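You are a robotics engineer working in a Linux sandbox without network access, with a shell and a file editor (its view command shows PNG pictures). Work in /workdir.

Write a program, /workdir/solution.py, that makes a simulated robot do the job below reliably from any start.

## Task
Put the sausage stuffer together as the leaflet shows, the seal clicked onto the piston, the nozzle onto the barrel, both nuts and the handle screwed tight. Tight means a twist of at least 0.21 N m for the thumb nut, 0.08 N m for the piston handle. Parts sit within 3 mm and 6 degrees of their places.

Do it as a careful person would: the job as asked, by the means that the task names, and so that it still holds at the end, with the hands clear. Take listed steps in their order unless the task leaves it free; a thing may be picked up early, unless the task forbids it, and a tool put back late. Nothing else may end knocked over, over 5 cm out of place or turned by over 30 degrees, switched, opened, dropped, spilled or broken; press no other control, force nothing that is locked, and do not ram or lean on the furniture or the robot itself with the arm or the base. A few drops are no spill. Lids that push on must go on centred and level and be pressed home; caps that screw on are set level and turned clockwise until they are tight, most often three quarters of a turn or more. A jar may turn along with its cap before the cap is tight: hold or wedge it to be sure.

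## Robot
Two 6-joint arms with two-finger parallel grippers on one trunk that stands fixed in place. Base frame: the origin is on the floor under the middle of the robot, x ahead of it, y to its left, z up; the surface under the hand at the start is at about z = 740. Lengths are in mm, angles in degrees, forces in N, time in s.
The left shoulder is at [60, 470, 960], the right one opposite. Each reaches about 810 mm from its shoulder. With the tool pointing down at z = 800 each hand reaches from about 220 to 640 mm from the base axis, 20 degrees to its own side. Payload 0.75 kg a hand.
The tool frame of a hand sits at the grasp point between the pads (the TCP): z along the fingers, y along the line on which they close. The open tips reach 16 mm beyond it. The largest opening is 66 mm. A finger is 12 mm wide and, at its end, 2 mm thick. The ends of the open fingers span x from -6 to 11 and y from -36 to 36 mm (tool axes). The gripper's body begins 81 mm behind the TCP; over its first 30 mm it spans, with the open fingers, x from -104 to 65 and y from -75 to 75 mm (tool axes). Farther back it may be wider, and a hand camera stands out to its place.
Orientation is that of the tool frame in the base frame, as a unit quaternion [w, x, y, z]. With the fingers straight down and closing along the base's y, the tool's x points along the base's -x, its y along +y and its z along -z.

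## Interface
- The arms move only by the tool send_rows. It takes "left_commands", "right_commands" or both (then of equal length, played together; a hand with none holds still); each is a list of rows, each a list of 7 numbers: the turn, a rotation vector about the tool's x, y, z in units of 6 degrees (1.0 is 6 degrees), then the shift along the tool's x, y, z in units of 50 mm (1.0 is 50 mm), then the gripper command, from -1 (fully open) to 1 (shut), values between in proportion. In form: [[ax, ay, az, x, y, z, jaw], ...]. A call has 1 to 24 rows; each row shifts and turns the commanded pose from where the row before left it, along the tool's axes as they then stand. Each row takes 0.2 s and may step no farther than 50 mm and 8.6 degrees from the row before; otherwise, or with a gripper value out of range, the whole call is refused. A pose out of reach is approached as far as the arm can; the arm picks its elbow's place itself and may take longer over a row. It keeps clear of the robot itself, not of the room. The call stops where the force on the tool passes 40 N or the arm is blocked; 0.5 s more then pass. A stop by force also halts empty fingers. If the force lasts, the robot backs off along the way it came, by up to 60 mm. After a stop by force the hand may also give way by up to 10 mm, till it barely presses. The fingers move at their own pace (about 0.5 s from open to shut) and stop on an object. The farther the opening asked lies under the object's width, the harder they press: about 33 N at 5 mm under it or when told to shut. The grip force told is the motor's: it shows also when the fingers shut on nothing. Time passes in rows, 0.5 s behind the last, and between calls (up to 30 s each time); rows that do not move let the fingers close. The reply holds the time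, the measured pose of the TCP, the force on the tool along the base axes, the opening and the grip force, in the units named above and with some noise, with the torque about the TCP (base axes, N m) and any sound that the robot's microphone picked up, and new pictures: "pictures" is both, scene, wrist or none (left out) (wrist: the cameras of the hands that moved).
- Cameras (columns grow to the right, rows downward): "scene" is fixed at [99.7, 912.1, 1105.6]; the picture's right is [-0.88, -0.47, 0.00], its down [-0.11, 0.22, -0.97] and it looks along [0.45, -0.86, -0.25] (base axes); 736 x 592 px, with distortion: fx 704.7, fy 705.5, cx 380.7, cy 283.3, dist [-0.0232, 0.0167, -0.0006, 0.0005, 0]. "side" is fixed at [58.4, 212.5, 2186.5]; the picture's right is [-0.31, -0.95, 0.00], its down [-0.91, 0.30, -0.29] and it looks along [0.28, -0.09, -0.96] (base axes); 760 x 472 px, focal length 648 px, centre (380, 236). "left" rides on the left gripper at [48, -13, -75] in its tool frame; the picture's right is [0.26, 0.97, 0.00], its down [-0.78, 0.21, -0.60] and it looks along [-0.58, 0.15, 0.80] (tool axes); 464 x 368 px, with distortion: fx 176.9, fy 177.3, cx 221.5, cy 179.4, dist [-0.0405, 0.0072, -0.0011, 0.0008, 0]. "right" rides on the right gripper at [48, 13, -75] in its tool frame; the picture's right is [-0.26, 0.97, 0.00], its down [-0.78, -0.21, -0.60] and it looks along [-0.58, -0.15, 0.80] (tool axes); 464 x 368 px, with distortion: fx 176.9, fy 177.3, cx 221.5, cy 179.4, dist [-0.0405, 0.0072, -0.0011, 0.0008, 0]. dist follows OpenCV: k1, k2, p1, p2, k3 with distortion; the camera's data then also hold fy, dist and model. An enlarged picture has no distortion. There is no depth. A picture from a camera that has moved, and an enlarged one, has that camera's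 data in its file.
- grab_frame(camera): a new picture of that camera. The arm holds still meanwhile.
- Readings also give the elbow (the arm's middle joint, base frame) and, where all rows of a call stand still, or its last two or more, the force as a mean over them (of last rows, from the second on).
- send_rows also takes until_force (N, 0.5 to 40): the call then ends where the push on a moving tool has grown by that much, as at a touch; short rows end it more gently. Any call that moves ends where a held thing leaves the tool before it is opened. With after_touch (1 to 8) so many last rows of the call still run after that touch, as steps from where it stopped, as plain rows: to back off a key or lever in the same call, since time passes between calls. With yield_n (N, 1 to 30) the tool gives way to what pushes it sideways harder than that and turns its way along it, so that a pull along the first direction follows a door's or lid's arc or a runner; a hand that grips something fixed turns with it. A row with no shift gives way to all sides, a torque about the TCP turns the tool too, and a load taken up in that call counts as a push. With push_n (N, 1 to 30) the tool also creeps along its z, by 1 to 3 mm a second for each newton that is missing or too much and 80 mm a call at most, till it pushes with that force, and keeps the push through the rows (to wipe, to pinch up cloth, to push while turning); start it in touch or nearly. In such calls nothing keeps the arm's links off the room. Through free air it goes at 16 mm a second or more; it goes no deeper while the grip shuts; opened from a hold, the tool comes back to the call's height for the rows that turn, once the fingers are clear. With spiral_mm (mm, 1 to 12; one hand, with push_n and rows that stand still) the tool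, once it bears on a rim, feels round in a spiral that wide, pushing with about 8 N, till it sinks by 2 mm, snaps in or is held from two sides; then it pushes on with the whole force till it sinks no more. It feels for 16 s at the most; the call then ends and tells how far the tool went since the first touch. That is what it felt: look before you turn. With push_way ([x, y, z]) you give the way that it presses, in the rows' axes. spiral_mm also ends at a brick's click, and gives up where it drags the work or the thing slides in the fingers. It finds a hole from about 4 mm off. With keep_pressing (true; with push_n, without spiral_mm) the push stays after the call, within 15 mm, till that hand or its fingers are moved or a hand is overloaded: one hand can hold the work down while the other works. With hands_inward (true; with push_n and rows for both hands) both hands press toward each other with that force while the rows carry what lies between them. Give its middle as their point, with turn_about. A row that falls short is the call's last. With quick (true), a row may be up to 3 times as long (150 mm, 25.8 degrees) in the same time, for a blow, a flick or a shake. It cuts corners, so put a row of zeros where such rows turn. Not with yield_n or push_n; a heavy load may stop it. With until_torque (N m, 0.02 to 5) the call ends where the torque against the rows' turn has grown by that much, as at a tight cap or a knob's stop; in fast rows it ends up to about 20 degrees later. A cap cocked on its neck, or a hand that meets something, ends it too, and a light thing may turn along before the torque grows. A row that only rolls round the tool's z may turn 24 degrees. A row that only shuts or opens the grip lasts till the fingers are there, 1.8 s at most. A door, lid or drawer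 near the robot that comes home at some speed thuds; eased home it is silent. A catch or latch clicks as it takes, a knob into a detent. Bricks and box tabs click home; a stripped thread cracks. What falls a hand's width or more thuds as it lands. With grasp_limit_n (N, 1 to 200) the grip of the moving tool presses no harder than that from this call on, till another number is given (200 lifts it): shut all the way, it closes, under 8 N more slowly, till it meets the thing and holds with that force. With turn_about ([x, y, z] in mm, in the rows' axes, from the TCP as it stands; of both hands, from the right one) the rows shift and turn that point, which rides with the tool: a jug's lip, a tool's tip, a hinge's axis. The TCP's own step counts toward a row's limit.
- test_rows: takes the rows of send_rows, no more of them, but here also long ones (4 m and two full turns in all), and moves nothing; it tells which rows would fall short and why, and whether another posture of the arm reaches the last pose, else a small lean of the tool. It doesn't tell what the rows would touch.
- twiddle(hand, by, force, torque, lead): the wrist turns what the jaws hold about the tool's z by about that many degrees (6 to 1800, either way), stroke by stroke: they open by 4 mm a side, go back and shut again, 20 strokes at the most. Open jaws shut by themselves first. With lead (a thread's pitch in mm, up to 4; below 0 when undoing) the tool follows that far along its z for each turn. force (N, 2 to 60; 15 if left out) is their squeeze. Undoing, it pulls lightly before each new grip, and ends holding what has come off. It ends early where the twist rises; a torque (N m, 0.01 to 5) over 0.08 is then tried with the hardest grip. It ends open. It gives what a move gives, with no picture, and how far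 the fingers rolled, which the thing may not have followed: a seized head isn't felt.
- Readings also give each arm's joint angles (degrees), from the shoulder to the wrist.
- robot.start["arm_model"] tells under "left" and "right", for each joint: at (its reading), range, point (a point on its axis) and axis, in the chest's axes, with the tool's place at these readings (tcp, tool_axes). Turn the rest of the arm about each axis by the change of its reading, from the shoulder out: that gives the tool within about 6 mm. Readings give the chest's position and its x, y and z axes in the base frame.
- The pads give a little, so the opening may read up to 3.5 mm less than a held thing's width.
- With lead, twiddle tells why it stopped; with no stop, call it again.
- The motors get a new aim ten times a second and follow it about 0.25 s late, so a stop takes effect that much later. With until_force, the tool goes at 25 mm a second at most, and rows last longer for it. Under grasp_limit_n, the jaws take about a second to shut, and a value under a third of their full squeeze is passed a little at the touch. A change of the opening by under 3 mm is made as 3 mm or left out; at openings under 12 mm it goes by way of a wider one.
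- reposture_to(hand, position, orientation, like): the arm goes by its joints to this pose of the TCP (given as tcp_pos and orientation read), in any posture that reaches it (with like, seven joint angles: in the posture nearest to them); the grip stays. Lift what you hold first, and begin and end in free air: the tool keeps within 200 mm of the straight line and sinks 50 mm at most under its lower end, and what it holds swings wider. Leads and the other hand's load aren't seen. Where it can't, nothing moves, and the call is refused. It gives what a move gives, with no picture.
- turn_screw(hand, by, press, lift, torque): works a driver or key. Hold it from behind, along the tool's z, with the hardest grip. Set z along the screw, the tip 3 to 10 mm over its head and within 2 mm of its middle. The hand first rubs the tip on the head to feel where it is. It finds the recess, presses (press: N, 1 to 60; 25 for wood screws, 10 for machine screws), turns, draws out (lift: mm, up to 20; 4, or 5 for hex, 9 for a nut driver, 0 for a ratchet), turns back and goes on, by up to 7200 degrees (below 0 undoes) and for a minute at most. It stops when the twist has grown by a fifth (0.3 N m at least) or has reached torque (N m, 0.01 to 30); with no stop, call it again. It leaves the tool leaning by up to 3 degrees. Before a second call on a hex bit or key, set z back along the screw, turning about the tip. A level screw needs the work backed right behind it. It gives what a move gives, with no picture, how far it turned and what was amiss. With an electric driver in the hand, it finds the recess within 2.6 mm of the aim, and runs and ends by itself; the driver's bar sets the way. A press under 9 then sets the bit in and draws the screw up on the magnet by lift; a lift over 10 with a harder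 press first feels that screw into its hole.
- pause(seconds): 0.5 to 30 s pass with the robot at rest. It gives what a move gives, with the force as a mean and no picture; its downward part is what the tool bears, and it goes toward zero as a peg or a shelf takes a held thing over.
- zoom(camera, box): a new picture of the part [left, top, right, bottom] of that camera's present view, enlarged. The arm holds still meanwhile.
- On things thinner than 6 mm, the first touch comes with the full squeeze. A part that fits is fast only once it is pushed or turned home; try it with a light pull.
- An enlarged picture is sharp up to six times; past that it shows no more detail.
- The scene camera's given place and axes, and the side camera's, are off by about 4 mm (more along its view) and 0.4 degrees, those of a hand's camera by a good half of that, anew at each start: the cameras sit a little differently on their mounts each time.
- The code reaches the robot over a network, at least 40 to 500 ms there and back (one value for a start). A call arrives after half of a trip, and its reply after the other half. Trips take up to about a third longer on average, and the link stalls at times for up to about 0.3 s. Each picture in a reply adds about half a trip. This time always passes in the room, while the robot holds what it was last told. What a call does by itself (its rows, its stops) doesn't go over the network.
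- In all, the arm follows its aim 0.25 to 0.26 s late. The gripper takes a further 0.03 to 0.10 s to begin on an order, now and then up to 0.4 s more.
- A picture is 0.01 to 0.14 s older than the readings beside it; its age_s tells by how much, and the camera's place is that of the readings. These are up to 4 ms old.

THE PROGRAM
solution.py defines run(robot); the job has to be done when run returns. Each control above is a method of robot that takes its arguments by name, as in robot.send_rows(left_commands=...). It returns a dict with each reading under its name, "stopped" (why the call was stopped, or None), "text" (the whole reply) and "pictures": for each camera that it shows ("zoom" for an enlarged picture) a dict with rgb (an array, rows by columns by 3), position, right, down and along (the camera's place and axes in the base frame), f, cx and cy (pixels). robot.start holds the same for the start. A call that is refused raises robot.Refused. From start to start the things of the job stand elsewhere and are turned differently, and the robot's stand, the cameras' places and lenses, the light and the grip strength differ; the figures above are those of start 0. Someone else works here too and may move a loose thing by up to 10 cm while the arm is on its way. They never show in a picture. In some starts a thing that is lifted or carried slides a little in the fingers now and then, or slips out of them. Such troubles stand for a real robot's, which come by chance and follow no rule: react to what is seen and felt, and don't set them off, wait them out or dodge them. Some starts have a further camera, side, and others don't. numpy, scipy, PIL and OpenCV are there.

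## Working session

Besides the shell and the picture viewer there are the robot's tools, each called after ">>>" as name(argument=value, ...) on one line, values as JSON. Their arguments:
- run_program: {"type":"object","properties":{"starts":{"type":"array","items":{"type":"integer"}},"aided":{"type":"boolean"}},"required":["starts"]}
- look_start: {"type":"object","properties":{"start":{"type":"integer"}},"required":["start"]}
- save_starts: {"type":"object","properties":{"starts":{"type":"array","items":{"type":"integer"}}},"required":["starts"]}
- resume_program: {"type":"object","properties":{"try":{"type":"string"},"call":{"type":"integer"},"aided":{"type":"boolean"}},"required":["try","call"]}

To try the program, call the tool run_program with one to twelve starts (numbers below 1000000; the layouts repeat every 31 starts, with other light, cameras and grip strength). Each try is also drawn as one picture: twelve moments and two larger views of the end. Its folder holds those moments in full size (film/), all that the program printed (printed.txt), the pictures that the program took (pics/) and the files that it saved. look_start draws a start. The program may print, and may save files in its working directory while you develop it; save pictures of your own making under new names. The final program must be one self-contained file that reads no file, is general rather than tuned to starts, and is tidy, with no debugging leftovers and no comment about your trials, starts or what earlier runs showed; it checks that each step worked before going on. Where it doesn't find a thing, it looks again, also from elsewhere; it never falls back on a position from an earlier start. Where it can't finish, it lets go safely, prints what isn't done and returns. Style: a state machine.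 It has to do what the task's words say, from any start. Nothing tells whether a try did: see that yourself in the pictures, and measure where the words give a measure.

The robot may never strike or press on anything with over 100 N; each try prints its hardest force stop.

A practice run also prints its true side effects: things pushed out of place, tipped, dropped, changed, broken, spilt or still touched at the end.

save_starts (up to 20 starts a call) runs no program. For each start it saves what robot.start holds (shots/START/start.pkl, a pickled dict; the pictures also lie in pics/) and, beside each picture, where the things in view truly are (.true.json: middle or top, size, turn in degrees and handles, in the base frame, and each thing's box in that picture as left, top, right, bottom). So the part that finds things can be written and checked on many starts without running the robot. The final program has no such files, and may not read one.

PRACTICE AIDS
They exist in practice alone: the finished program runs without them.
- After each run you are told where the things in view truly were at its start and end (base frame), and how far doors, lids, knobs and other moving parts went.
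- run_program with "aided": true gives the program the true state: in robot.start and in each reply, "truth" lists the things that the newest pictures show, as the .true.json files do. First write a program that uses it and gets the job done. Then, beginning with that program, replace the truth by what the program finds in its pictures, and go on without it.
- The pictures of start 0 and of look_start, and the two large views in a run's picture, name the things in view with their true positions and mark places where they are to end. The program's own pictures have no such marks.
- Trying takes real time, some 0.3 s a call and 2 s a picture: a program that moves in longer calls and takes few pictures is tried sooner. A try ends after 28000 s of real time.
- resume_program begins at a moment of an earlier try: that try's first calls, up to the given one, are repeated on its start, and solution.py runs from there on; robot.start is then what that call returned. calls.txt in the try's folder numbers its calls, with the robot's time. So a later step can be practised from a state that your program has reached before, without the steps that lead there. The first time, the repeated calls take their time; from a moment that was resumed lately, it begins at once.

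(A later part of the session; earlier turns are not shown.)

```bash
cd /workdir && ls -la . src && wc -l src/*.py && cat src/kin.py src/shapes.py
```

```text
.:
total 672
drwxr-xr-x  9 agent agent   4096 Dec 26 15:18 .
drwxr-xr-x 22 root  root    4096 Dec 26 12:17 ..
-rw-r--r--  1 agent agent  42392 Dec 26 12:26 all.txt
-rw-r--r--  1 agent agent 457213 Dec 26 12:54 calfit.pkl
-rw-r--r--  1 agent agent    325 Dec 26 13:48 k1.py
-rw-r--r--  1 agent agent   1787 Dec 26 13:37 lay.py
-rw-r--r--  1 agent agent  73053 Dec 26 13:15 layouts.pkl
-rw-r--r--  1 agent agent    917 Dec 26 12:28 mont.py
-rw-r--r--  1 agent agent    645 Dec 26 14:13 o2.py
-rw-r--r--  1 agent agent    954 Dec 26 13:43 offline.py
drwxr-xr-x  2 agent agent   4096 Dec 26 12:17 pics
drwxr-xr-x 36 agent agent   4096 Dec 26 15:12 runs
drwxr-xr-x 33 agent agent   4096 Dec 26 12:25 shots
-rw-r--r--  1 agent agent   1921 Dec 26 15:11 solution.py
drwxr-xr-x  3 agent agent   4096 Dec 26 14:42 src
drwxr-xr-x  3 agent agent   4096 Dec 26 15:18 src_old
drwxr-xr-x  3 agent agent   4096 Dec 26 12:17 start0
-rw-r--r--  1 agent agent   1382 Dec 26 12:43 t1.py
-rw-r--r--  1 agent agent    902 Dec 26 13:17 t10.py
-rw-r--r--  1 agent agent   1398 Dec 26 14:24 t11.py
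-rw-r--r--  1 agent agent    445 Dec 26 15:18 t12.py
-rw-r--r--  1 agent agent   1647 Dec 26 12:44 t2.py
-rw-r--r--  1 agent agent    825 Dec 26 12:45 t3.py
-rw-r--r--  1 agent agent   3600 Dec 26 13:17 t4.py
-rw-r--r--  1 agent agent   1724 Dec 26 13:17 t5.py
-rw-r--r--  1 agent agent   2575 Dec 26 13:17 t6.py
-rw-r--r--  1 agent agent    340 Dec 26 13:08 t7.py
-rw-r--r--  1 agent agent   3298 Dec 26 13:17 t8.py
-rw-r--r--  1 agent agent    517 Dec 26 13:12 t9.py
drwxr-xr-x  2 agent agent   4096 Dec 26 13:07 v

src:
total 124
drwxr-xr-x 3 agent agent 4096 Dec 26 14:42 .
drwxr-xr-x 9 agent agent 4096 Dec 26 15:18 ..
drwxr-xr-x 2 agent agent 4096 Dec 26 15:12 __pycache__
-rw-r--r-- 1 agent agent 8832 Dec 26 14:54 arm.py
-rw-r--r-- 1 agent agent 3305 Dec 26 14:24 dev.py
-rw-r--r-- 1 agent agent 3665 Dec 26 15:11 hands.py
-rw-r--r-- 1 agent agent 5156 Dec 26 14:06 harness.py
-rw-r--r-- 1 agent agent 6545 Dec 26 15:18 kin.py
-rw-r--r-- 1 agent agent 5358 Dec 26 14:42 parts.py
-rw-r--r-- 1 agent agent 3473 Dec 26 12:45 parts0.py
-rw-r--r-- 1 agent agent 6831 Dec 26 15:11 plan.py
-rw-r--r-- 1 agent agent 7463 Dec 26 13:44 rig.py
-rw-r--r-- 1 agent agent 6792 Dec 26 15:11 room.py
-rw-r--r-- 1 agent agent 9587 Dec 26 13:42 see.py
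-rw-r--r-- 1 agent agent 5986 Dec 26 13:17 see0.py
-rw-r--r-- 1 agent agent 5235 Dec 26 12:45 shapes.py
-rw-r--r-- 1 agent agent 8334 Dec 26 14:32 world.py
  186 src/arm.py
   66 src/dev.py
   80 src/hands.py
   92 src/harness.py
  202 src/kin.py
  115 src/parts.py
   49 src/parts0.py
  161 src/plan.py
  142 src/rig.py
  125 src/room.py
  191 src/see.py
  123 src/see0.py
  103 src/shapes.py
  173 src/world.py
 1808 total
import math
import numpy as np
import cv2
from scipy.spatial.transform import Rotation

# ---------------------------------------------------------------- geometry

UP = np.array([0.0, 0.0, 1.0])


def unit(v):
    v = np.asarray(v, float)
    return v / np.linalg.norm(v, axis=-1, keepdims=True)


def cross(a, b):
    return a[..., [1, 2, 0]] * b[..., [2, 0, 1]] - a[..., [2, 0, 1]] * b[..., [1, 2, 0]]


def wrap(deg):
    return (deg + 180.0) % 360.0 - 180.0


def heading(deg):
    return np.array([np.cos(np.radians(deg)), np.sin(np.radians(deg)), 0.0])


def bearing(v):
    return float(np.degrees(np.arctan2(v[1], v[0])))


def turn(rotvec):
    """Rotation matrix of a rotation vector in degrees."""
    return cv2.Rodrigues(np.radians(np.asarray(rotvec, float)))[0]


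def rotvec(R):
    v = np.array([R[2, 1] - R[1, 2], R[0, 2] - R[2, 0], R[1, 0] - R[0, 1]]) / 2
    sine, cosine = np.linalg.norm(v), (np.trace(R[:3, :3]) - 1) / 2
    if cosine < -0.99:
        return Rotation.from_matrix(R[:3, :3]).as_rotvec(degrees=True)
    return v * np.degrees(np.arctan2(sine, cosine) / max(sine, 1e-12))


def frame(p=(0, 0, 0), R=None):
    T = np.eye(4)
    T[:3, 3] = p
    if R is not None:
        T[:3, :3] = R[:3, :3]
    return T


def shift(x=0.0, y=0.0, z=0.0):
    return frame((x, y, z))


def rx(deg):
    c, s = math.cos(math.radians(deg)), math.sin(math.radians(deg))
    return np.array([[1, 0, 0, 0], [0, c, -s, 0], [0, s, c, 0], [0, 0, 0, 1.0]])


def ry(deg):
    c, s = math.cos(math.radians(deg)), math.sin(math.radians(deg))
    return np.array([[c, 0, s, 0], [0, 1, 0, 0], [-s, 0, c, 0], [0, 0, 0, 1.0]])


def rz(deg):
    c, s = math.cos(math.radians(deg)), math.sin(math.radians(deg))
    return np.array([[c, -s, 0, 0], [s, c, 0, 0], [0, 0, 1, 0], [0, 0, 0, 1.0]])


def inv(T):
    return frame(-T[:3, :3].T @ T[:3, 3], T[:3, :3].T)


def apply(T, points):
    return np.asarray(points, float) @ T[:3, :3].T + T[:3, 3]


def blend(A, B, s):
    R = A[:3, :3] @ turn(s * rotvec(A[:3, :3].T @ B[:3, :3]))
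    return frame((1 - s) * A[:3, 3] + s * B[:3, 3], R)


def gap(A, B):
    """Distance (mm) and angle (degrees) between two frames."""
    return (float(np.linalg.norm(A[:3, 3] - B[:3, 3])),
            float(np.linalg.norm(rotvec(A[:3, :3].T @ B[:3, :3]))))


def twist(d):
    """Frame of a small shift (mm) and turn (degrees)."""
    return frame(d[:3], turn(d[3:]))


def untwist(T):
    return np.r_[T[:3, 3], rotvec(T)]


def carry(L):
    """Matrix that takes a small twist of a frame to that of the frame L fixed in it."""
    Rt, A = L[:3, :3].T, np.zeros((6, 6))
    A[:3, :3] = A[3:, 3:] = Rt
    A[:3, 3:] = Rt @ np.radians(cross(np.eye(3), L[:3, 3])).T
    return A


def about(point, R):
    """The rotation R about a point."""
    return frame(point) @ frame(R=R) @ frame(-np.asarray(point, float))


def swing(a, b):
    """The smallest rotation that takes the direction a to b."""
    axis = cross(unit(a), unit(b))
    sine = np.linalg.norm(axis)
    return turn(axis / max(sine, 1e-9) * np.degrees(np.arctan2(sine, unit(a) @ unit(b))))


def yaw_of(T):
    return bearing(T[:3, 0])


def tilt_of(T):
    return float(np.degrees(np.arccos(np.clip(T[2, 2], -1, 1))))


# -------------------------------------------------------------- kinematics

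SIDE = {"left": 1.0, "right": -1.0}
OTHER = {"left": "right", "right": "left"}
UPPER_ARM = np.array([59.55, 0.0, 300.0])
FOREARM = 300.0
WRIST_TO_TCP = 199.7
JOINT_LOW = np.array([-175.0, -104.0, 2.0, -175.0, -105.0, -175.0])
JOINT_HIGH = np.array([175.0, 70.0, 178.0, 175.0, 126.0, 175.0])


def shoulder(hand):
    return np.array([60.0, 470.0 * SIDE[hand], 960.0])


def chain(hand, q):
    """Tool frame, and a point and the axis of every joint, at the angles q."""
    s = -SIDE[hand]
    waist = frame(shoulder(hand)) @ rz(s * q[0])
    elbow = waist @ ry(q[1]) @ frame(UPPER_ARM) @ ry(q[2] - 90)
    wrist = elbow @ shift(FOREARM) @ rx(s * q[3]) @ ry(q[4])
    tool = wrist @ rx(s * q[5]) @ shift(WRIST_TO_TCP) @ ry(90)
    points = [waist[:3, 3]] * 2 + [elbow[:3, 3]] + [wrist[:3, 3]] * 3
    axes = [s * UP, waist[:3, 1], waist[:3, 1], s * elbow[:3, 0], wrist[:3, 1], s * wrist[:3, 0]]
    return tool, np.array(points), np.array(axes)


def forward(hand, q):
    return chain(hand, q)[0]


def jacobian(hand, q, point=None):
    """Shift (mm) of a point on the tool, and its turn (degrees), per degree of each joint."""
    tool, points, axes = chain(hand, q)
    point = tool[:3, 3] if point is None else point
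    return np.vstack([np.radians(cross(axes, point - points)).T, axes.T])


def inverses(hand, T):
    """Elbow-up joint angles for an array of tool frames; not a number where out of reach."""
    w = T[..., :3, 3] - WRIST_TO_TCP * T[..., :3, 2] - shoulder(hand)
    a, d = np.linalg.norm(UPPER_ARM), np.linalg.norm(w, axis=-1)
    d = np.where((d > 60) & (d < a + FOREARM - 0.5), d, np.nan)
    crank = math.atan2(UPPER_ARM[0], UPPER_ARM[2])
    waist = np.arctan2(w[..., 1], w[..., 0])
    upper = np.arccos(w[..., 2] / d) - np.arccos((a * a + d * d - FOREARM ** 2) / (2 * a * d)) - crank
    elbow = np.arccos((d * d - a * a - FOREARM ** 2) / (2 * a * FOREARM)) + crank
    x, y, z = T[..., 0, :3], T[..., 1, :3], T[..., 2, :3]
    c, s, dip = np.cos(waist)[..., None], np.sin(waist)[..., None], (upper + elbow)[..., None]
    outward, across = c * x + s * y, c * y - s * x
    along, normal = np.sin(dip) * outward + np.cos(dip) * z, np.sin(dip) * z - np.cos(dip) * outward
    roll, pitch = np.arctan2(across[..., 2], -normal[..., 2]), np.arccos(np.clip(along[..., 2], -1, 1))
    spin, sign = np.arctan2(along[..., 1], -along[..., 0]), -SIDE[hand]
    return np.degrees(np.stack([sign * waist, upper, elbow, sign * roll, pitch, sign * spin], -1))


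def inverse(hand, T, near=None):
    """The joint angles for a tool frame (nearest to `near`), or None if it is out of reach."""
    q = inverses(hand, T)
    if np.isnan(q).any():
        return None
    if near is None:
        return q
    return min((q, flipped(q)), key=lambda c: abs(c[3] - near[3]) + abs(c[4] - near[4]))


def flipped(q):
    """The other wrist posture with the same tool frame."""
    return np.array([*q[:3], wrap(q[3] + 180), -q[4], wrap(q[5] + 180)])


def tool_frame(p, camera_side, lean=0.0):
    """Tool at p, fingers down, its x (the camera's side) towards the bearing `camera_side`.
    With `lean` the gripper's body leans over to the camera's side (below 0: away from it)."""
    return frame(p) @ rz(camera_side) @ ry(lean) @ rx(180)
from kin import *

# ------------------------------------------------------------------ shapes

RED, BLACK, WHITE, STEEL, HIDDEN = range(5)


def revolve(profile, n=48, T=np.eye(4)):
    """Rings of a body of revolution about z; the profile (r, z) runs up its outside."""
    a = np.linspace(0, 2 * np.pi, n, endpoint=False)
    return np.array([apply(T, np.c_[r * np.cos(a), r * np.sin(a), np.full(n, z)]) for r, z in profile])


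def extrude(levels, T=np.eye(4)):
    """Rings of a capped solid from (outline, z) pairs, lowest first; outlines run anticlockwise."""
    rings = [np.c_[np.asarray(o, float), np.full(len(o), z)] for o, z in levels]
    caps = [np.tile(r.mean(0), (len(r), 1)) for r in (rings[0], rings[-1])]
    return apply(T, np.array([caps[0], *rings, caps[1]]))


def oblong(hx, hy, r, n=7):
    points = []
    for k, (sx, sy) in enumerate(((1, 1), (-1, 1), (-1, -1), (1, -1))):
        a = np.radians(90 * k + np.linspace(0, 90, n))
        points += list(np.c_[sx * (hx - r) + r * np.cos(a), sy * (hy - r) + r * np.sin(a)])
    return np.array(points)


def rectangle(x0, x1, y0, y1):
    return [(x1, y0), (x1, y1), (x0, y1), (x0, y0)]


def block(x0, x1, y0, y1, z0, z1, T=np.eye(4)):
    return extrude([(rectangle(x0, x1, y0, y1), z) for z in (z0, z1)], T)


class Mesh:
    """A solid made of lofted rings, with the edges that can show in a picture."""

    def __init__(self, *lofts):
        triangles, edges, colours, surface = [], [], [], []
        for rings, colour in lofts:
            a, d = rings[:-1], rings[1:]
            b, c = np.roll(a, -1, 1), np.roll(d, -1, 1)
            normal = np.cross(c - a, d - b)
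            normal /= np.linalg.norm(normal, axis=-1, keepdims=True) + 1e-12
            for corners in ((a, b, c), (a, c, d)):
                triangles.append(np.stack(corners, 2).reshape(-1, 3, 3))
                colours.append(np.full(len(triangles[-1]), colour))
            closed = np.allclose(rings[0], rings[-1])
            rim = np.stack([a, b, normal, np.roll(normal, 1, 0)], 2)[0 if closed else 1:]
            seam = np.stack([a, d, normal, np.roll(normal, 1, 1)], 2)
            if colour != HIDDEN:
                for group in (rim, seam):
                    edges.append(group.reshape(-1, 4, 3))
                    surface.append(np.full(len(edges[-1]), colour))
        triangles, colours = np.concatenate(triangles), np.concatenate(colours)
        normal = np.cross(triangles[:, 1] - triangles[:, 0], triangles[:, 2] - triangles[:, 0])
        keep = np.linalg.norm(normal, axis=1) > 1e-6
        self.triangles, self.normals, self.colours = triangles[keep], normal[keep], colours[keep]
        edges = np.concatenate(edges) if edges else np.zeros((0, 4, 3))
        surface = np.concatenate(surface) if surface else np.zeros(0, int)
        bend = np.einsum("ij,ij->i", edges[:, 2], edges[:, 3])
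        keep = ((np.linalg.norm(edges[:, 1] - edges[:, 0], axis=1) > 1e-6) & (bend < 0.99999)
                & (np.linalg.norm(edges[:, 2:], axis=2).min(1) > 0.5))
        self.edges, self.edge_colours, self.sharp = edges[keep], surface[keep], bend[keep] < 0.8
        corners = self.triangles.reshape(-1, 3)
        self.low, self.high = corners.min(0), corners.max(0)
        self.middle = (self.low + self.high) / 2
        self.radius = float(np.linalg.norm(corners - self.middle, axis=1).max())

    def outline(self, eye, spacing):
        """Points on the creases and contours seen from `eye`, `spacing` (an angle) apart:
        their places, tangents, outward directions, colours and whether they are contours."""
        a, b, n1, n2 = self.edges.transpose(1, 0, 2)
        view = eye - (a + b) / 2
        front1, front2 = np.einsum("ij,ij->i", n1, view) > 0, np.einsum("ij,ij->i", n2, view) > 0
        contour = front1 != front2
        shown = np.flatnonzero(contour | (self.sharp & front1))
        view = view[shown]
        span = np.linalg.norm(np.cross((b - a)[shown], view), axis=1) / np.einsum("ij,ij->i", view, view)
        span = np.minimum(span, 2.0)
        end = np.cumsum(span)
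        at = np.arange(spacing / 2, end[-1] if len(end) else 0, spacing)
        k = np.searchsorted(end, at)
        i = shown[k]
        points = b[i] + (a[i] - b[i]) * ((end[k] - at) / span[k])[:, None]
        return points, unit(b[i] - a[i]), unit(n1[i] + n2[i] + 1e-9), self.edge_colours[i], contour[i]

    def hides(self, eye, points):
        """Which of the points lie behind this solid for the eye."""
        rays = points - eye
        along = np.clip((rays @ (self.middle - eye)) / np.einsum("ij,ij->i", rays, rays), 0, 1)
        near = np.flatnonzero(np.linalg.norm(eye + along[:, None] * rays - self.middle, axis=1) < self.radius)
        hidden = np.zeros(len(points), bool)
        corners = self.triangles - eye
        corners = corners[np.einsum("ij,ij->i", self.normals, corners[:, 0]) < -1e-6]
        if len(near) and len(corners):
            M = np.linalg.inv(corners.transpose(0, 2, 1)).astype(np.float32)
            r = rays[near].T.astype(np.float32)
            u, v, w = M[:, 0] @ r, M[:, 1] @ r, M[:, 2] @ r
            hidden[near] = ((np.minimum(np.minimum(u, v), w) >= 0) & (u + v + w > 1)).any(0)
        return hidden
```

```bash
cd /workdir && cat src/parts.py src/see.py
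```

```text
from shapes import *

# ------------------------------------------------------------------- parts

TABLE, TRAY_FLOOR, CRADLE_AXIS = 740.0, 744.0, 764.0
FEET, PLATE, CUP_FLOOR, CUP_TOP = 4.0, 18.0, 19.0, 52.0
POST_Y, POST_SHOULDER, STUD_TOP = 75.0, 150.0, 172.0
OUTLET_Z, COLLAR_X, SPIGOT_X, BARREL_TOP = 22.0, 55.0, 74.0, 110.0
FLANGE, HUB_TOP, ROD_TOP, PISTON_TOP = 8.0, 20.0, 175.0, 184.0
BRIDGE_THICKNESS = 14.0


def base_mesh():
    """Origin on the table under the cup; x out of the slot, y along the posts."""
    section = ((40.8, PLATE), (40.8, CUP_TOP), (47.2, CUP_TOP), (47.2, PLATE))
    cup = np.array([[r * heading(a + s * (360 - 2 * a)) + z * UP
                     for r, z in section for a in [np.degrees(np.arcsin(11.9 / r))]]
                    for s in np.linspace(0, 1, 45)])
    cup = np.array([np.tile(cup[0].mean(0), (4, 1)), *cup, np.tile(cup[-1].mean(0), (4, 1))])
    edge = oblong(62.5, 100, 19.5)
    post = [(0, PLATE), (8, PLATE), (8, POST_SHOULDER), (3.9, POST_SHOULDER),
            (3.9, STUD_TOP - 1), (2.9, STUD_TOP), (0, STUD_TOP)]
    return Mesh((extrude([(edge, FEET), (edge, PLATE - 1), (oblong(61.5, 99, 18.5), PLATE)]), RED), (cup, RED),
                *[(revolve(post, 24, shift(y=y)), STEEL) for y in (POST_Y, -POST_Y)])


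def barrel_mesh():
    """Origin in the middle of its bottom; x along the outlet."""
    body = [(0, 0), (40, 0), (40, 108), (42.5, 108), (42.5, BARREL_TOP), (37.9, BARREL_TOP), (37.9, 4), (0, 4)]
    outlet = [(11, 39), (11, 50), (14.5, 50), (14.5, COLLAR_X), (11, COLLAR_X), (11, SPIGOT_X - 1.2),
              (9.8, SPIGOT_X), (7.9, SPIGOT_X), (7.9, 40), (0, 40)]
    return Mesh((revolve(body), STEEL), (revolve(outlet, 24, shift(z=OUTLET_Z) @ ry(90)), STEEL))


def nozzle_mesh():
    """Origin in the wide mouth; x towards the thin end."""
    wall = [(11.3, 0), (15, 0), (15, 26), (9.5, 40), (7.5, 100), (6.1, 100), (6.1, 40), (11.3, 26), (11.3, 0)]
    return Mesh((revolve(wall, 32, ry(90)), WHITE))


def piston_mesh():
    """Origin in the middle of its face; x towards a corner of the six-sided rod."""
    head = [(0, 0), (34, 0), (36, 2), (36, FLANGE), (29, FLANGE), (29, HUB_TOP - 1.5), (27.5, HUB_TOP), (0, HUB_TOP)]
    rod = [(0, HUB_TOP), (8, HUB_TOP), (8, ROD_TOP), (0, ROD_TOP)]
    stud = [(3.9, ROD_TOP), (3.9, PISTON_TOP - 1), (2.9, PISTON_TOP), (0, PISTON_TOP)]
    return Mesh((revolve(head), WHITE), (revolve(rod, 6), STEEL), (revolve(stud, 16), STEEL))


def seal_mesh():
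    return Mesh((revolve([(29.3, 0), (35.5, 0), (36.5, 1), (36.5, 11), (35.5, 12), (29.3, 12), (29.3, 0)]), RED))


def bridge_mesh():
    """Origin under the middle hole; y along its length."""
    edge, top = oblong(17, 93, 16.5), BRIDGE_THICKNESS
    holes = [(revolve([(r + 0.01, top), (r, top), (r, top - 1)], 24, shift(y=y)), STEEL)
             for r, y in ((8.9, 0), (4.9, POST_Y), (4.9, -POST_Y))]
    return Mesh((extrude([(edge, 0), (edge, top)]), RED), *holes)


def nut_mesh():
    """Origin under the thread; x towards one of the six lobes."""
    lobes = np.array([(15 + np.cos(np.radians(6 * a))) * heading(a)[:2] for a in np.arange(0, 360, 7.5)])
    return Mesh((revolve([(0, 0), (10, 0), (10, 7)], 24), STEEL),
                (extrude([(lobes, 7), (lobes, 18), (lobes / 2, 19.7)]), BLACK))


def handle_mesh():
    """Origin under the thread; x along the bar."""
    bar = [(0, -50), (6, -50), (8.5, -47.5), (8.5, 47.5), (6, 50), (0, 50)]
    return Mesh((revolve([(0, 0), (13, 0), (13, 28), (11, 30), (0, 30)], 32), BLACK),
                (revolve(bar, 24, shift(z=20) @ ry(90)), BLACK))


def tray_mesh():
    levels = [(0.5, 0), (0, 8), (1.5, 10), (3.5, 10), (5, 4)]
    return Mesh((extrude([(oblong(160 - d, 140 - d, 20 - d), z) for d, z in levels]), STEEL))


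# Sections of a finger: z, least and greatest x, inner and outer y.
FINGER = np.array([(-76, -20.5, 20.5, 8.5, 27.5), (-57, -20.5, 20.5, 7.5, 27.5), (-55, -24.8, 24.9, 7.3, 27.5),
                   (-50, -28, 28.2, 7.2, 27.3), (-46.8, -27.3, 26.4, 6.65, 26.5), (-36.2, -23.1, 17.6, 5.5, 24.9),
                   (-28, -19.7, 16.2, 4.6, 21.8), (16, -1.7, 8.4, -0.3, 1.36)])
TIP_X, TIP_Z, WIDEST = 2.5, 16.0, 66.0


def finger_mesh(side):
    def loft(sections):
        return extrude([(rectangle(x0, x1, *sorted((side * y0, side * y1))), z) for z, x0, x1, y0, y1 in sections])
    return Mesh((loft(FINGER[:-2]), HIDDEN), (loft(FINGER[-3:]), STEEL))


MESH = {"base": base_mesh(), "barrel": barrel_mesh(), "nozzle": nozzle_mesh(), "piston": piston_mesh(),
        "seal": seal_mesh(), "bridge": bridge_mesh(), "nut": nut_mesh(), "handle": handle_mesh(),
        "tray": tray_mesh()}
FINGER_MESH = {side: finger_mesh(side) for side in (1, -1)}


def gripper_mesh(hand):
    y = -12.6 * (1 if hand == "left" else -1)
    blocks = [block(-23, 23, -76, 76, -101, -76), block(-38, 25, -22, 22, -200, -101), block(25, 65, y - 12, y + 12, -100, -80),
              block(-23.5, 23.5, -24, 24, -14, 14, shift(-88, 0, -121) @ ry(27)), block(-72, -38, -22, 22, -140, -112)]
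    return Mesh(*[(rings, HIDDEN) for rings in blocks])


GRIPPER_MESH = {hand: gripper_mesh(hand) for hand in SIDE}
LINK_MESH = Mesh((block(-28, 28, -28, 28, -30, 330), HIDDEN))


def kind_of(name):
    return name.split()[-1]


def fingers(opening):
    return [(FINGER_MESH[side], shift(y=side * opening / 2)) for side in (1, -1)]
from parts import *

# ------------------------------------------------------------ edge fitting

RANDOM = np.random.default_rng(0)
EDGE_NOISE = 0.05


def camera_frame(data):
    axes = np.array([data["right"], data["down"], data["along"]], float).T
    return frame(data["position"], Rotation.from_matrix(axes).as_matrix())


def smooth(image, sigma):
    return cv2.GaussianBlur(image, (0, 0), sigma)


class Lens:
    """A camera without distortion."""

    def __init__(self, f, centre, size):
        self.f, self.centre, self.size = float(f), np.array(centre, float), np.array(size)

    def pixel(self, points):
        return self.centre + self.f * points[..., :2] / np.maximum(points[..., 2:], 1e-3)

    def ray(self, pixels):
        xy = (np.asarray(pixels, float) - self.centre) / self.f
        return np.concatenate([xy, np.ones_like(xy[..., :1])], -1)


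class Picture(Lens):
    """An enlarged (and so undistorted) picture."""

    def __init__(self, data):
        self.rgb = np.asarray(data["rgb"])[:, :, :3]
        super().__init__(data["f"], (data["cx"], data["cy"]), self.rgb.shape[1::-1])
        self.stated = camera_frame(data)
        self.tones = smooth(np.sqrt(self.rgb.astype(np.float32) + 8), 0.7)
        self.fields = {}

    def sample(self, uv):
        uv = uv.astype(np.float32)
        return cv2.remap(self.tones, uv[..., 0], uv[..., 1], cv2.INTER_LINEAR, borderMode=cv2.BORDER_REPLICATE)

    def field(self, level):
        """Three complex edge maps, blurred by 2**level: any edge (at twice its angle), redness, lightness."""
        if level not in self.fields:
            if level == 0:
                tones = smooth(self.tones, 0.7)
                g = (cv2.Sobel(tones, cv2.CV_32F, 1, 0) + 1j * cv2.Sobel(tones, cv2.CV_32F, 0, 1)) / 8
                red, light = g[..., 0] - g[..., 1], g.mean(2)
                maps = [(g ** 2).mean(2) / (1.3 * smooth((abs(g) ** 2).mean(2), 1.3) + 0.06 ** 2),
                        red / np.sqrt(1.3 * smooth(abs(red) ** 2, 1.3) + 0.25 ** 2),
                        light / np.sqrt(1.3 * smooth(abs(light) ** 2, 1.3) + 0.25 ** 2)]
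            else:
                sigma = 1.2 * math.sqrt(3) * 2 ** (level - 1)
                maps = [2 * (smooth(m.real, sigma) + 1j * smooth(m.imag, sigma)) for m in self.field(level - 1)]
            maps = np.array(maps, np.complex64)
            maps[:, [0, -1]] = maps[:, :, [0, -1]] = 0
            self.fields[level] = maps
        return self.fields[level]


class Outline:
    """The visible edge points of a group of meshes, at the pose T before the camera."""

    def __init__(self, picture, group, T, screens=(), spacing=4.0, margin=-3):
        self.picture = picture
        found = []
        for mesh, local in group:
            points, tangents, outward, colours, contour = mesh.outline(inv(T @ local)[:3, 3], spacing / picture.f)
            R = local[:3, :3].T
            found.append((apply(local, points), tangents @ R, outward @ R, colours, contour))
        points, tangents, outward, colours, contour = (np.concatenate(c) for c in zip(*found))
        lifted = apply(T, points + 0.5 * outward)
        uv = picture.pixel(lifted)
        keep = (lifted[:, 2] > 15) & (uv > -margin).all(1) & (uv < picture.size - 1 + margin).all(1)
        for mesh, at in [(m, T @ local) for m, local in group] + list(screens):
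            back = inv(at)
            keep[keep] = ~mesh.hides(back[:3, 3], apply(back, lifted[keep]))
        self.points, self.tangents, self.outward = points[keep], tangents[keep], outward[keep]
        self.colours, self.contour = colours[keep], contour[keep]

    def __len__(self):
        return len(self.points)

    def project(self, T):
        """Pixels, outward normals, and the shift along them for a twist of the group."""
        X = apply(T, self.points)
        f, uv = self.picture.f, self.picture.pixel(X)
        xy, depth = X[:, :2] / X[:, 2:], X[:, 2:]
        along, out = (v[:, :2] - xy * v[:, 2:] for v in (self.tangents @ T[:3, :3].T, self.outward @ T[:3, :3].T))
        normals = unit(along[:, ::-1] * [1, -1] + 1e-12)
        normals *= np.where(np.einsum("ij,ij->i", normals, out) < 0, -1, 1)[:, None]
        g = (np.c_[normals, -np.einsum("ij,ij->i", normals, xy)] * f / depth) @ T[:3, :3]
        return uv, normals, np.c_[g, np.radians(cross(self.points, g))]

    def scores(self, T, poses, level):
        """How well the picture's edges agree with the outline at each of many poses near T."""
        normals = self.project(T)[1] @ [1, 1j]
        signed = np.flatnonzero(self.contour & (self.colours != STEEL))
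        index = np.r_[np.arange(len(self)), signed]
        layer = np.r_[np.zeros(len(self), int), np.where(self.colours[signed] == RED, 1, 2)]
        weight = np.r_[normals ** 2, np.where(self.colours[signed] == BLACK, 1, -1) * normals[signed]]
        X = poses[:, :3].astype(np.float32) @ np.r_[self.points[index].T, [np.ones(len(index))]].astype(np.float32)
        scale = np.float32(self.picture.f) / np.maximum(X[:, 2], 10)
        (width, height), centre = self.picture.size, (self.picture.centre + 0.5).astype(np.float32)
        u = np.clip(X[:, 0] * scale + centre[0], 0, width - 1).astype(np.int32)
        v = np.clip(X[:, 1] * scale + centre[1], 0, height - 1).astype(np.int32)
        seen = self.picture.field(level).ravel()[(layer * height + v) * width + u]
        return (seen @ weight.conj().astype(np.complex64)).real / len(index)

    def match(self, T, sigma):
        """For each point the offset of the likeliest edge of the right kind, its weight, and the Jacobian."""
        uv, normals, J = self.project(T)
        reach = np.ceil(2.5 * sigma + 1)
        offsets = np.arange(-reach - 0.5, reach + 0.6, 0.5)
        line = uv[:, None] + offsets[:, None] * normals[:, None]
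        side = normals[:, None, ::-1] * [1.2, -1.2]
        tones = sum(self.picture.sample(line + k * side) for k in (-1, 0, 1)) / 3
        slope = tones[:, 2:] - tones[:, :-2]
        strength = np.sqrt((slope ** 2).mean(2))
        light, redness = slope.mean(2), slope[..., 0] - slope[..., 1]
        for colour, fits in ((RED, redness < 0), (BLACK, light > 0), (WHITE, light < 0)):
            mine = (self.contour & (self.colours == colour))[:, None]
            strength = np.where(mine & ~fits, 0.3 * strength, strength)
        offsets, mid, before, after = offsets[2:-2], strength[:, 1:-1], strength[:, :-2], strength[:, 2:]
        clear = np.clip(mid - EDGE_NOISE, 0, None)
        score = clear / (clear + 0.25) * np.exp(-0.5 * (offsets / (sigma + 0.5)) ** 2)
        k = np.argmax(score * ((mid >= before) & (mid > after)), 1)
        i = np.arange(len(k))
        m, b, a, c = mid[i, k], before[i, k], after[i, k], clear[i, k]
        offset = offsets[k] + 0.25 * np.clip((a - b) / np.maximum(2 * m - a - b, 1e-6), -1, 1)
        return offset, (c / (c + 0.12)) * ((m >= b) & (m > a)), J


def twists(d):
    poses = np.tile(np.eye(4), (len(d), 1, 1))
    poses[:, :3, :3] = Rotation.from_rotvec(d[:, 3:], degrees=True).as_matrix()
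    poses[:, :3, 3] = d[:, :3]
    return poses


def search(picture, group, T0, covariance, screens=()):
    """The pose within the given uncertainty at which the outline agrees best with the picture."""
    outline = Outline(picture, group, T0, screens, spacing=4.0)
    if len(outline) > 200:
        outline = Outline(picture, group, T0, screens, spacing=len(outline) / 45)
    if len(outline) < 12:
        return T0
    J = outline.project(T0)[2]
    prior, pixels = np.linalg.inv(covariance), J.T @ J / len(J)
    spread = math.sqrt(np.trace(pixels @ covariance))
    if spread < 0.8:
        return T0
    d = RANDOM.multivariate_normal(np.zeros(6), 1.7 * covariance, int(np.clip(300 * spread, 500, 4000)))
    top = int(np.clip(np.log2(spread / 2), 0, 3))
    for level in [*range(top, 0, -1), min(top, 1), 0, 0]:
        score = outline.scores(T0, T0 @ twists(d), level) - 0.004 * np.einsum("ij,jk,ik->i", d, prior, d)
        best = d[np.argsort(-score)[:30]]
        jitter = np.linalg.inv(pixels / (0.7 * 2 ** level) ** 2 + 4 * prior)
        d = np.r_[best, np.repeat(best, 16, 0) + RANDOM.multivariate_normal(np.zeros(6), jitter, 16 * len(best))]
    return T0 @ twist(best[0])


class Fit:
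    """The pose before the camera that fits a group of meshes to a picture's edges, given a prior."""

    def __init__(self, picture, group, T0, covariance, screens=(), start=None):
        prior = np.linalg.inv(covariance)
        T = search(picture, group, T0, covariance, screens) if start is None else start
        self.information, self.gradient, self.score, self.count = np.zeros((6, 6)), np.zeros(6), 0.0, 0
        for step, sigma in enumerate((1.5, 1.2, 1.0, 0.7, 0.5, 0.5)):
            if step % 3 == 0:
                outline = Outline(picture, group, T, screens)
            if len(outline) < 12:
                break
            offset, weight, J = outline.match(T, sigma)
            known, d = untwist(inv(T0) @ T), np.zeros(6)
            for _ in range(4):
                w = weight / (1 + ((offset - J @ d) / (1.2 * sigma)) ** 2) ** 2 / (2.5 * sigma) ** 2
                H, g = J.T @ (w[:, None] * J), J.T @ (w * offset)
                d = np.linalg.solve(H + prior, g - prior @ known)
            T = T @ twist(d)
            self.information, self.gradient = H, g - H @ d
        else:
            self.score, self.count = float(outline.scores(T, T[None], 0)[0]), len(outline)
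        self.pose = T
        known = untwist(inv(T0) @ T)
        self.surprise = math.sqrt(known @ prior @ known)
```

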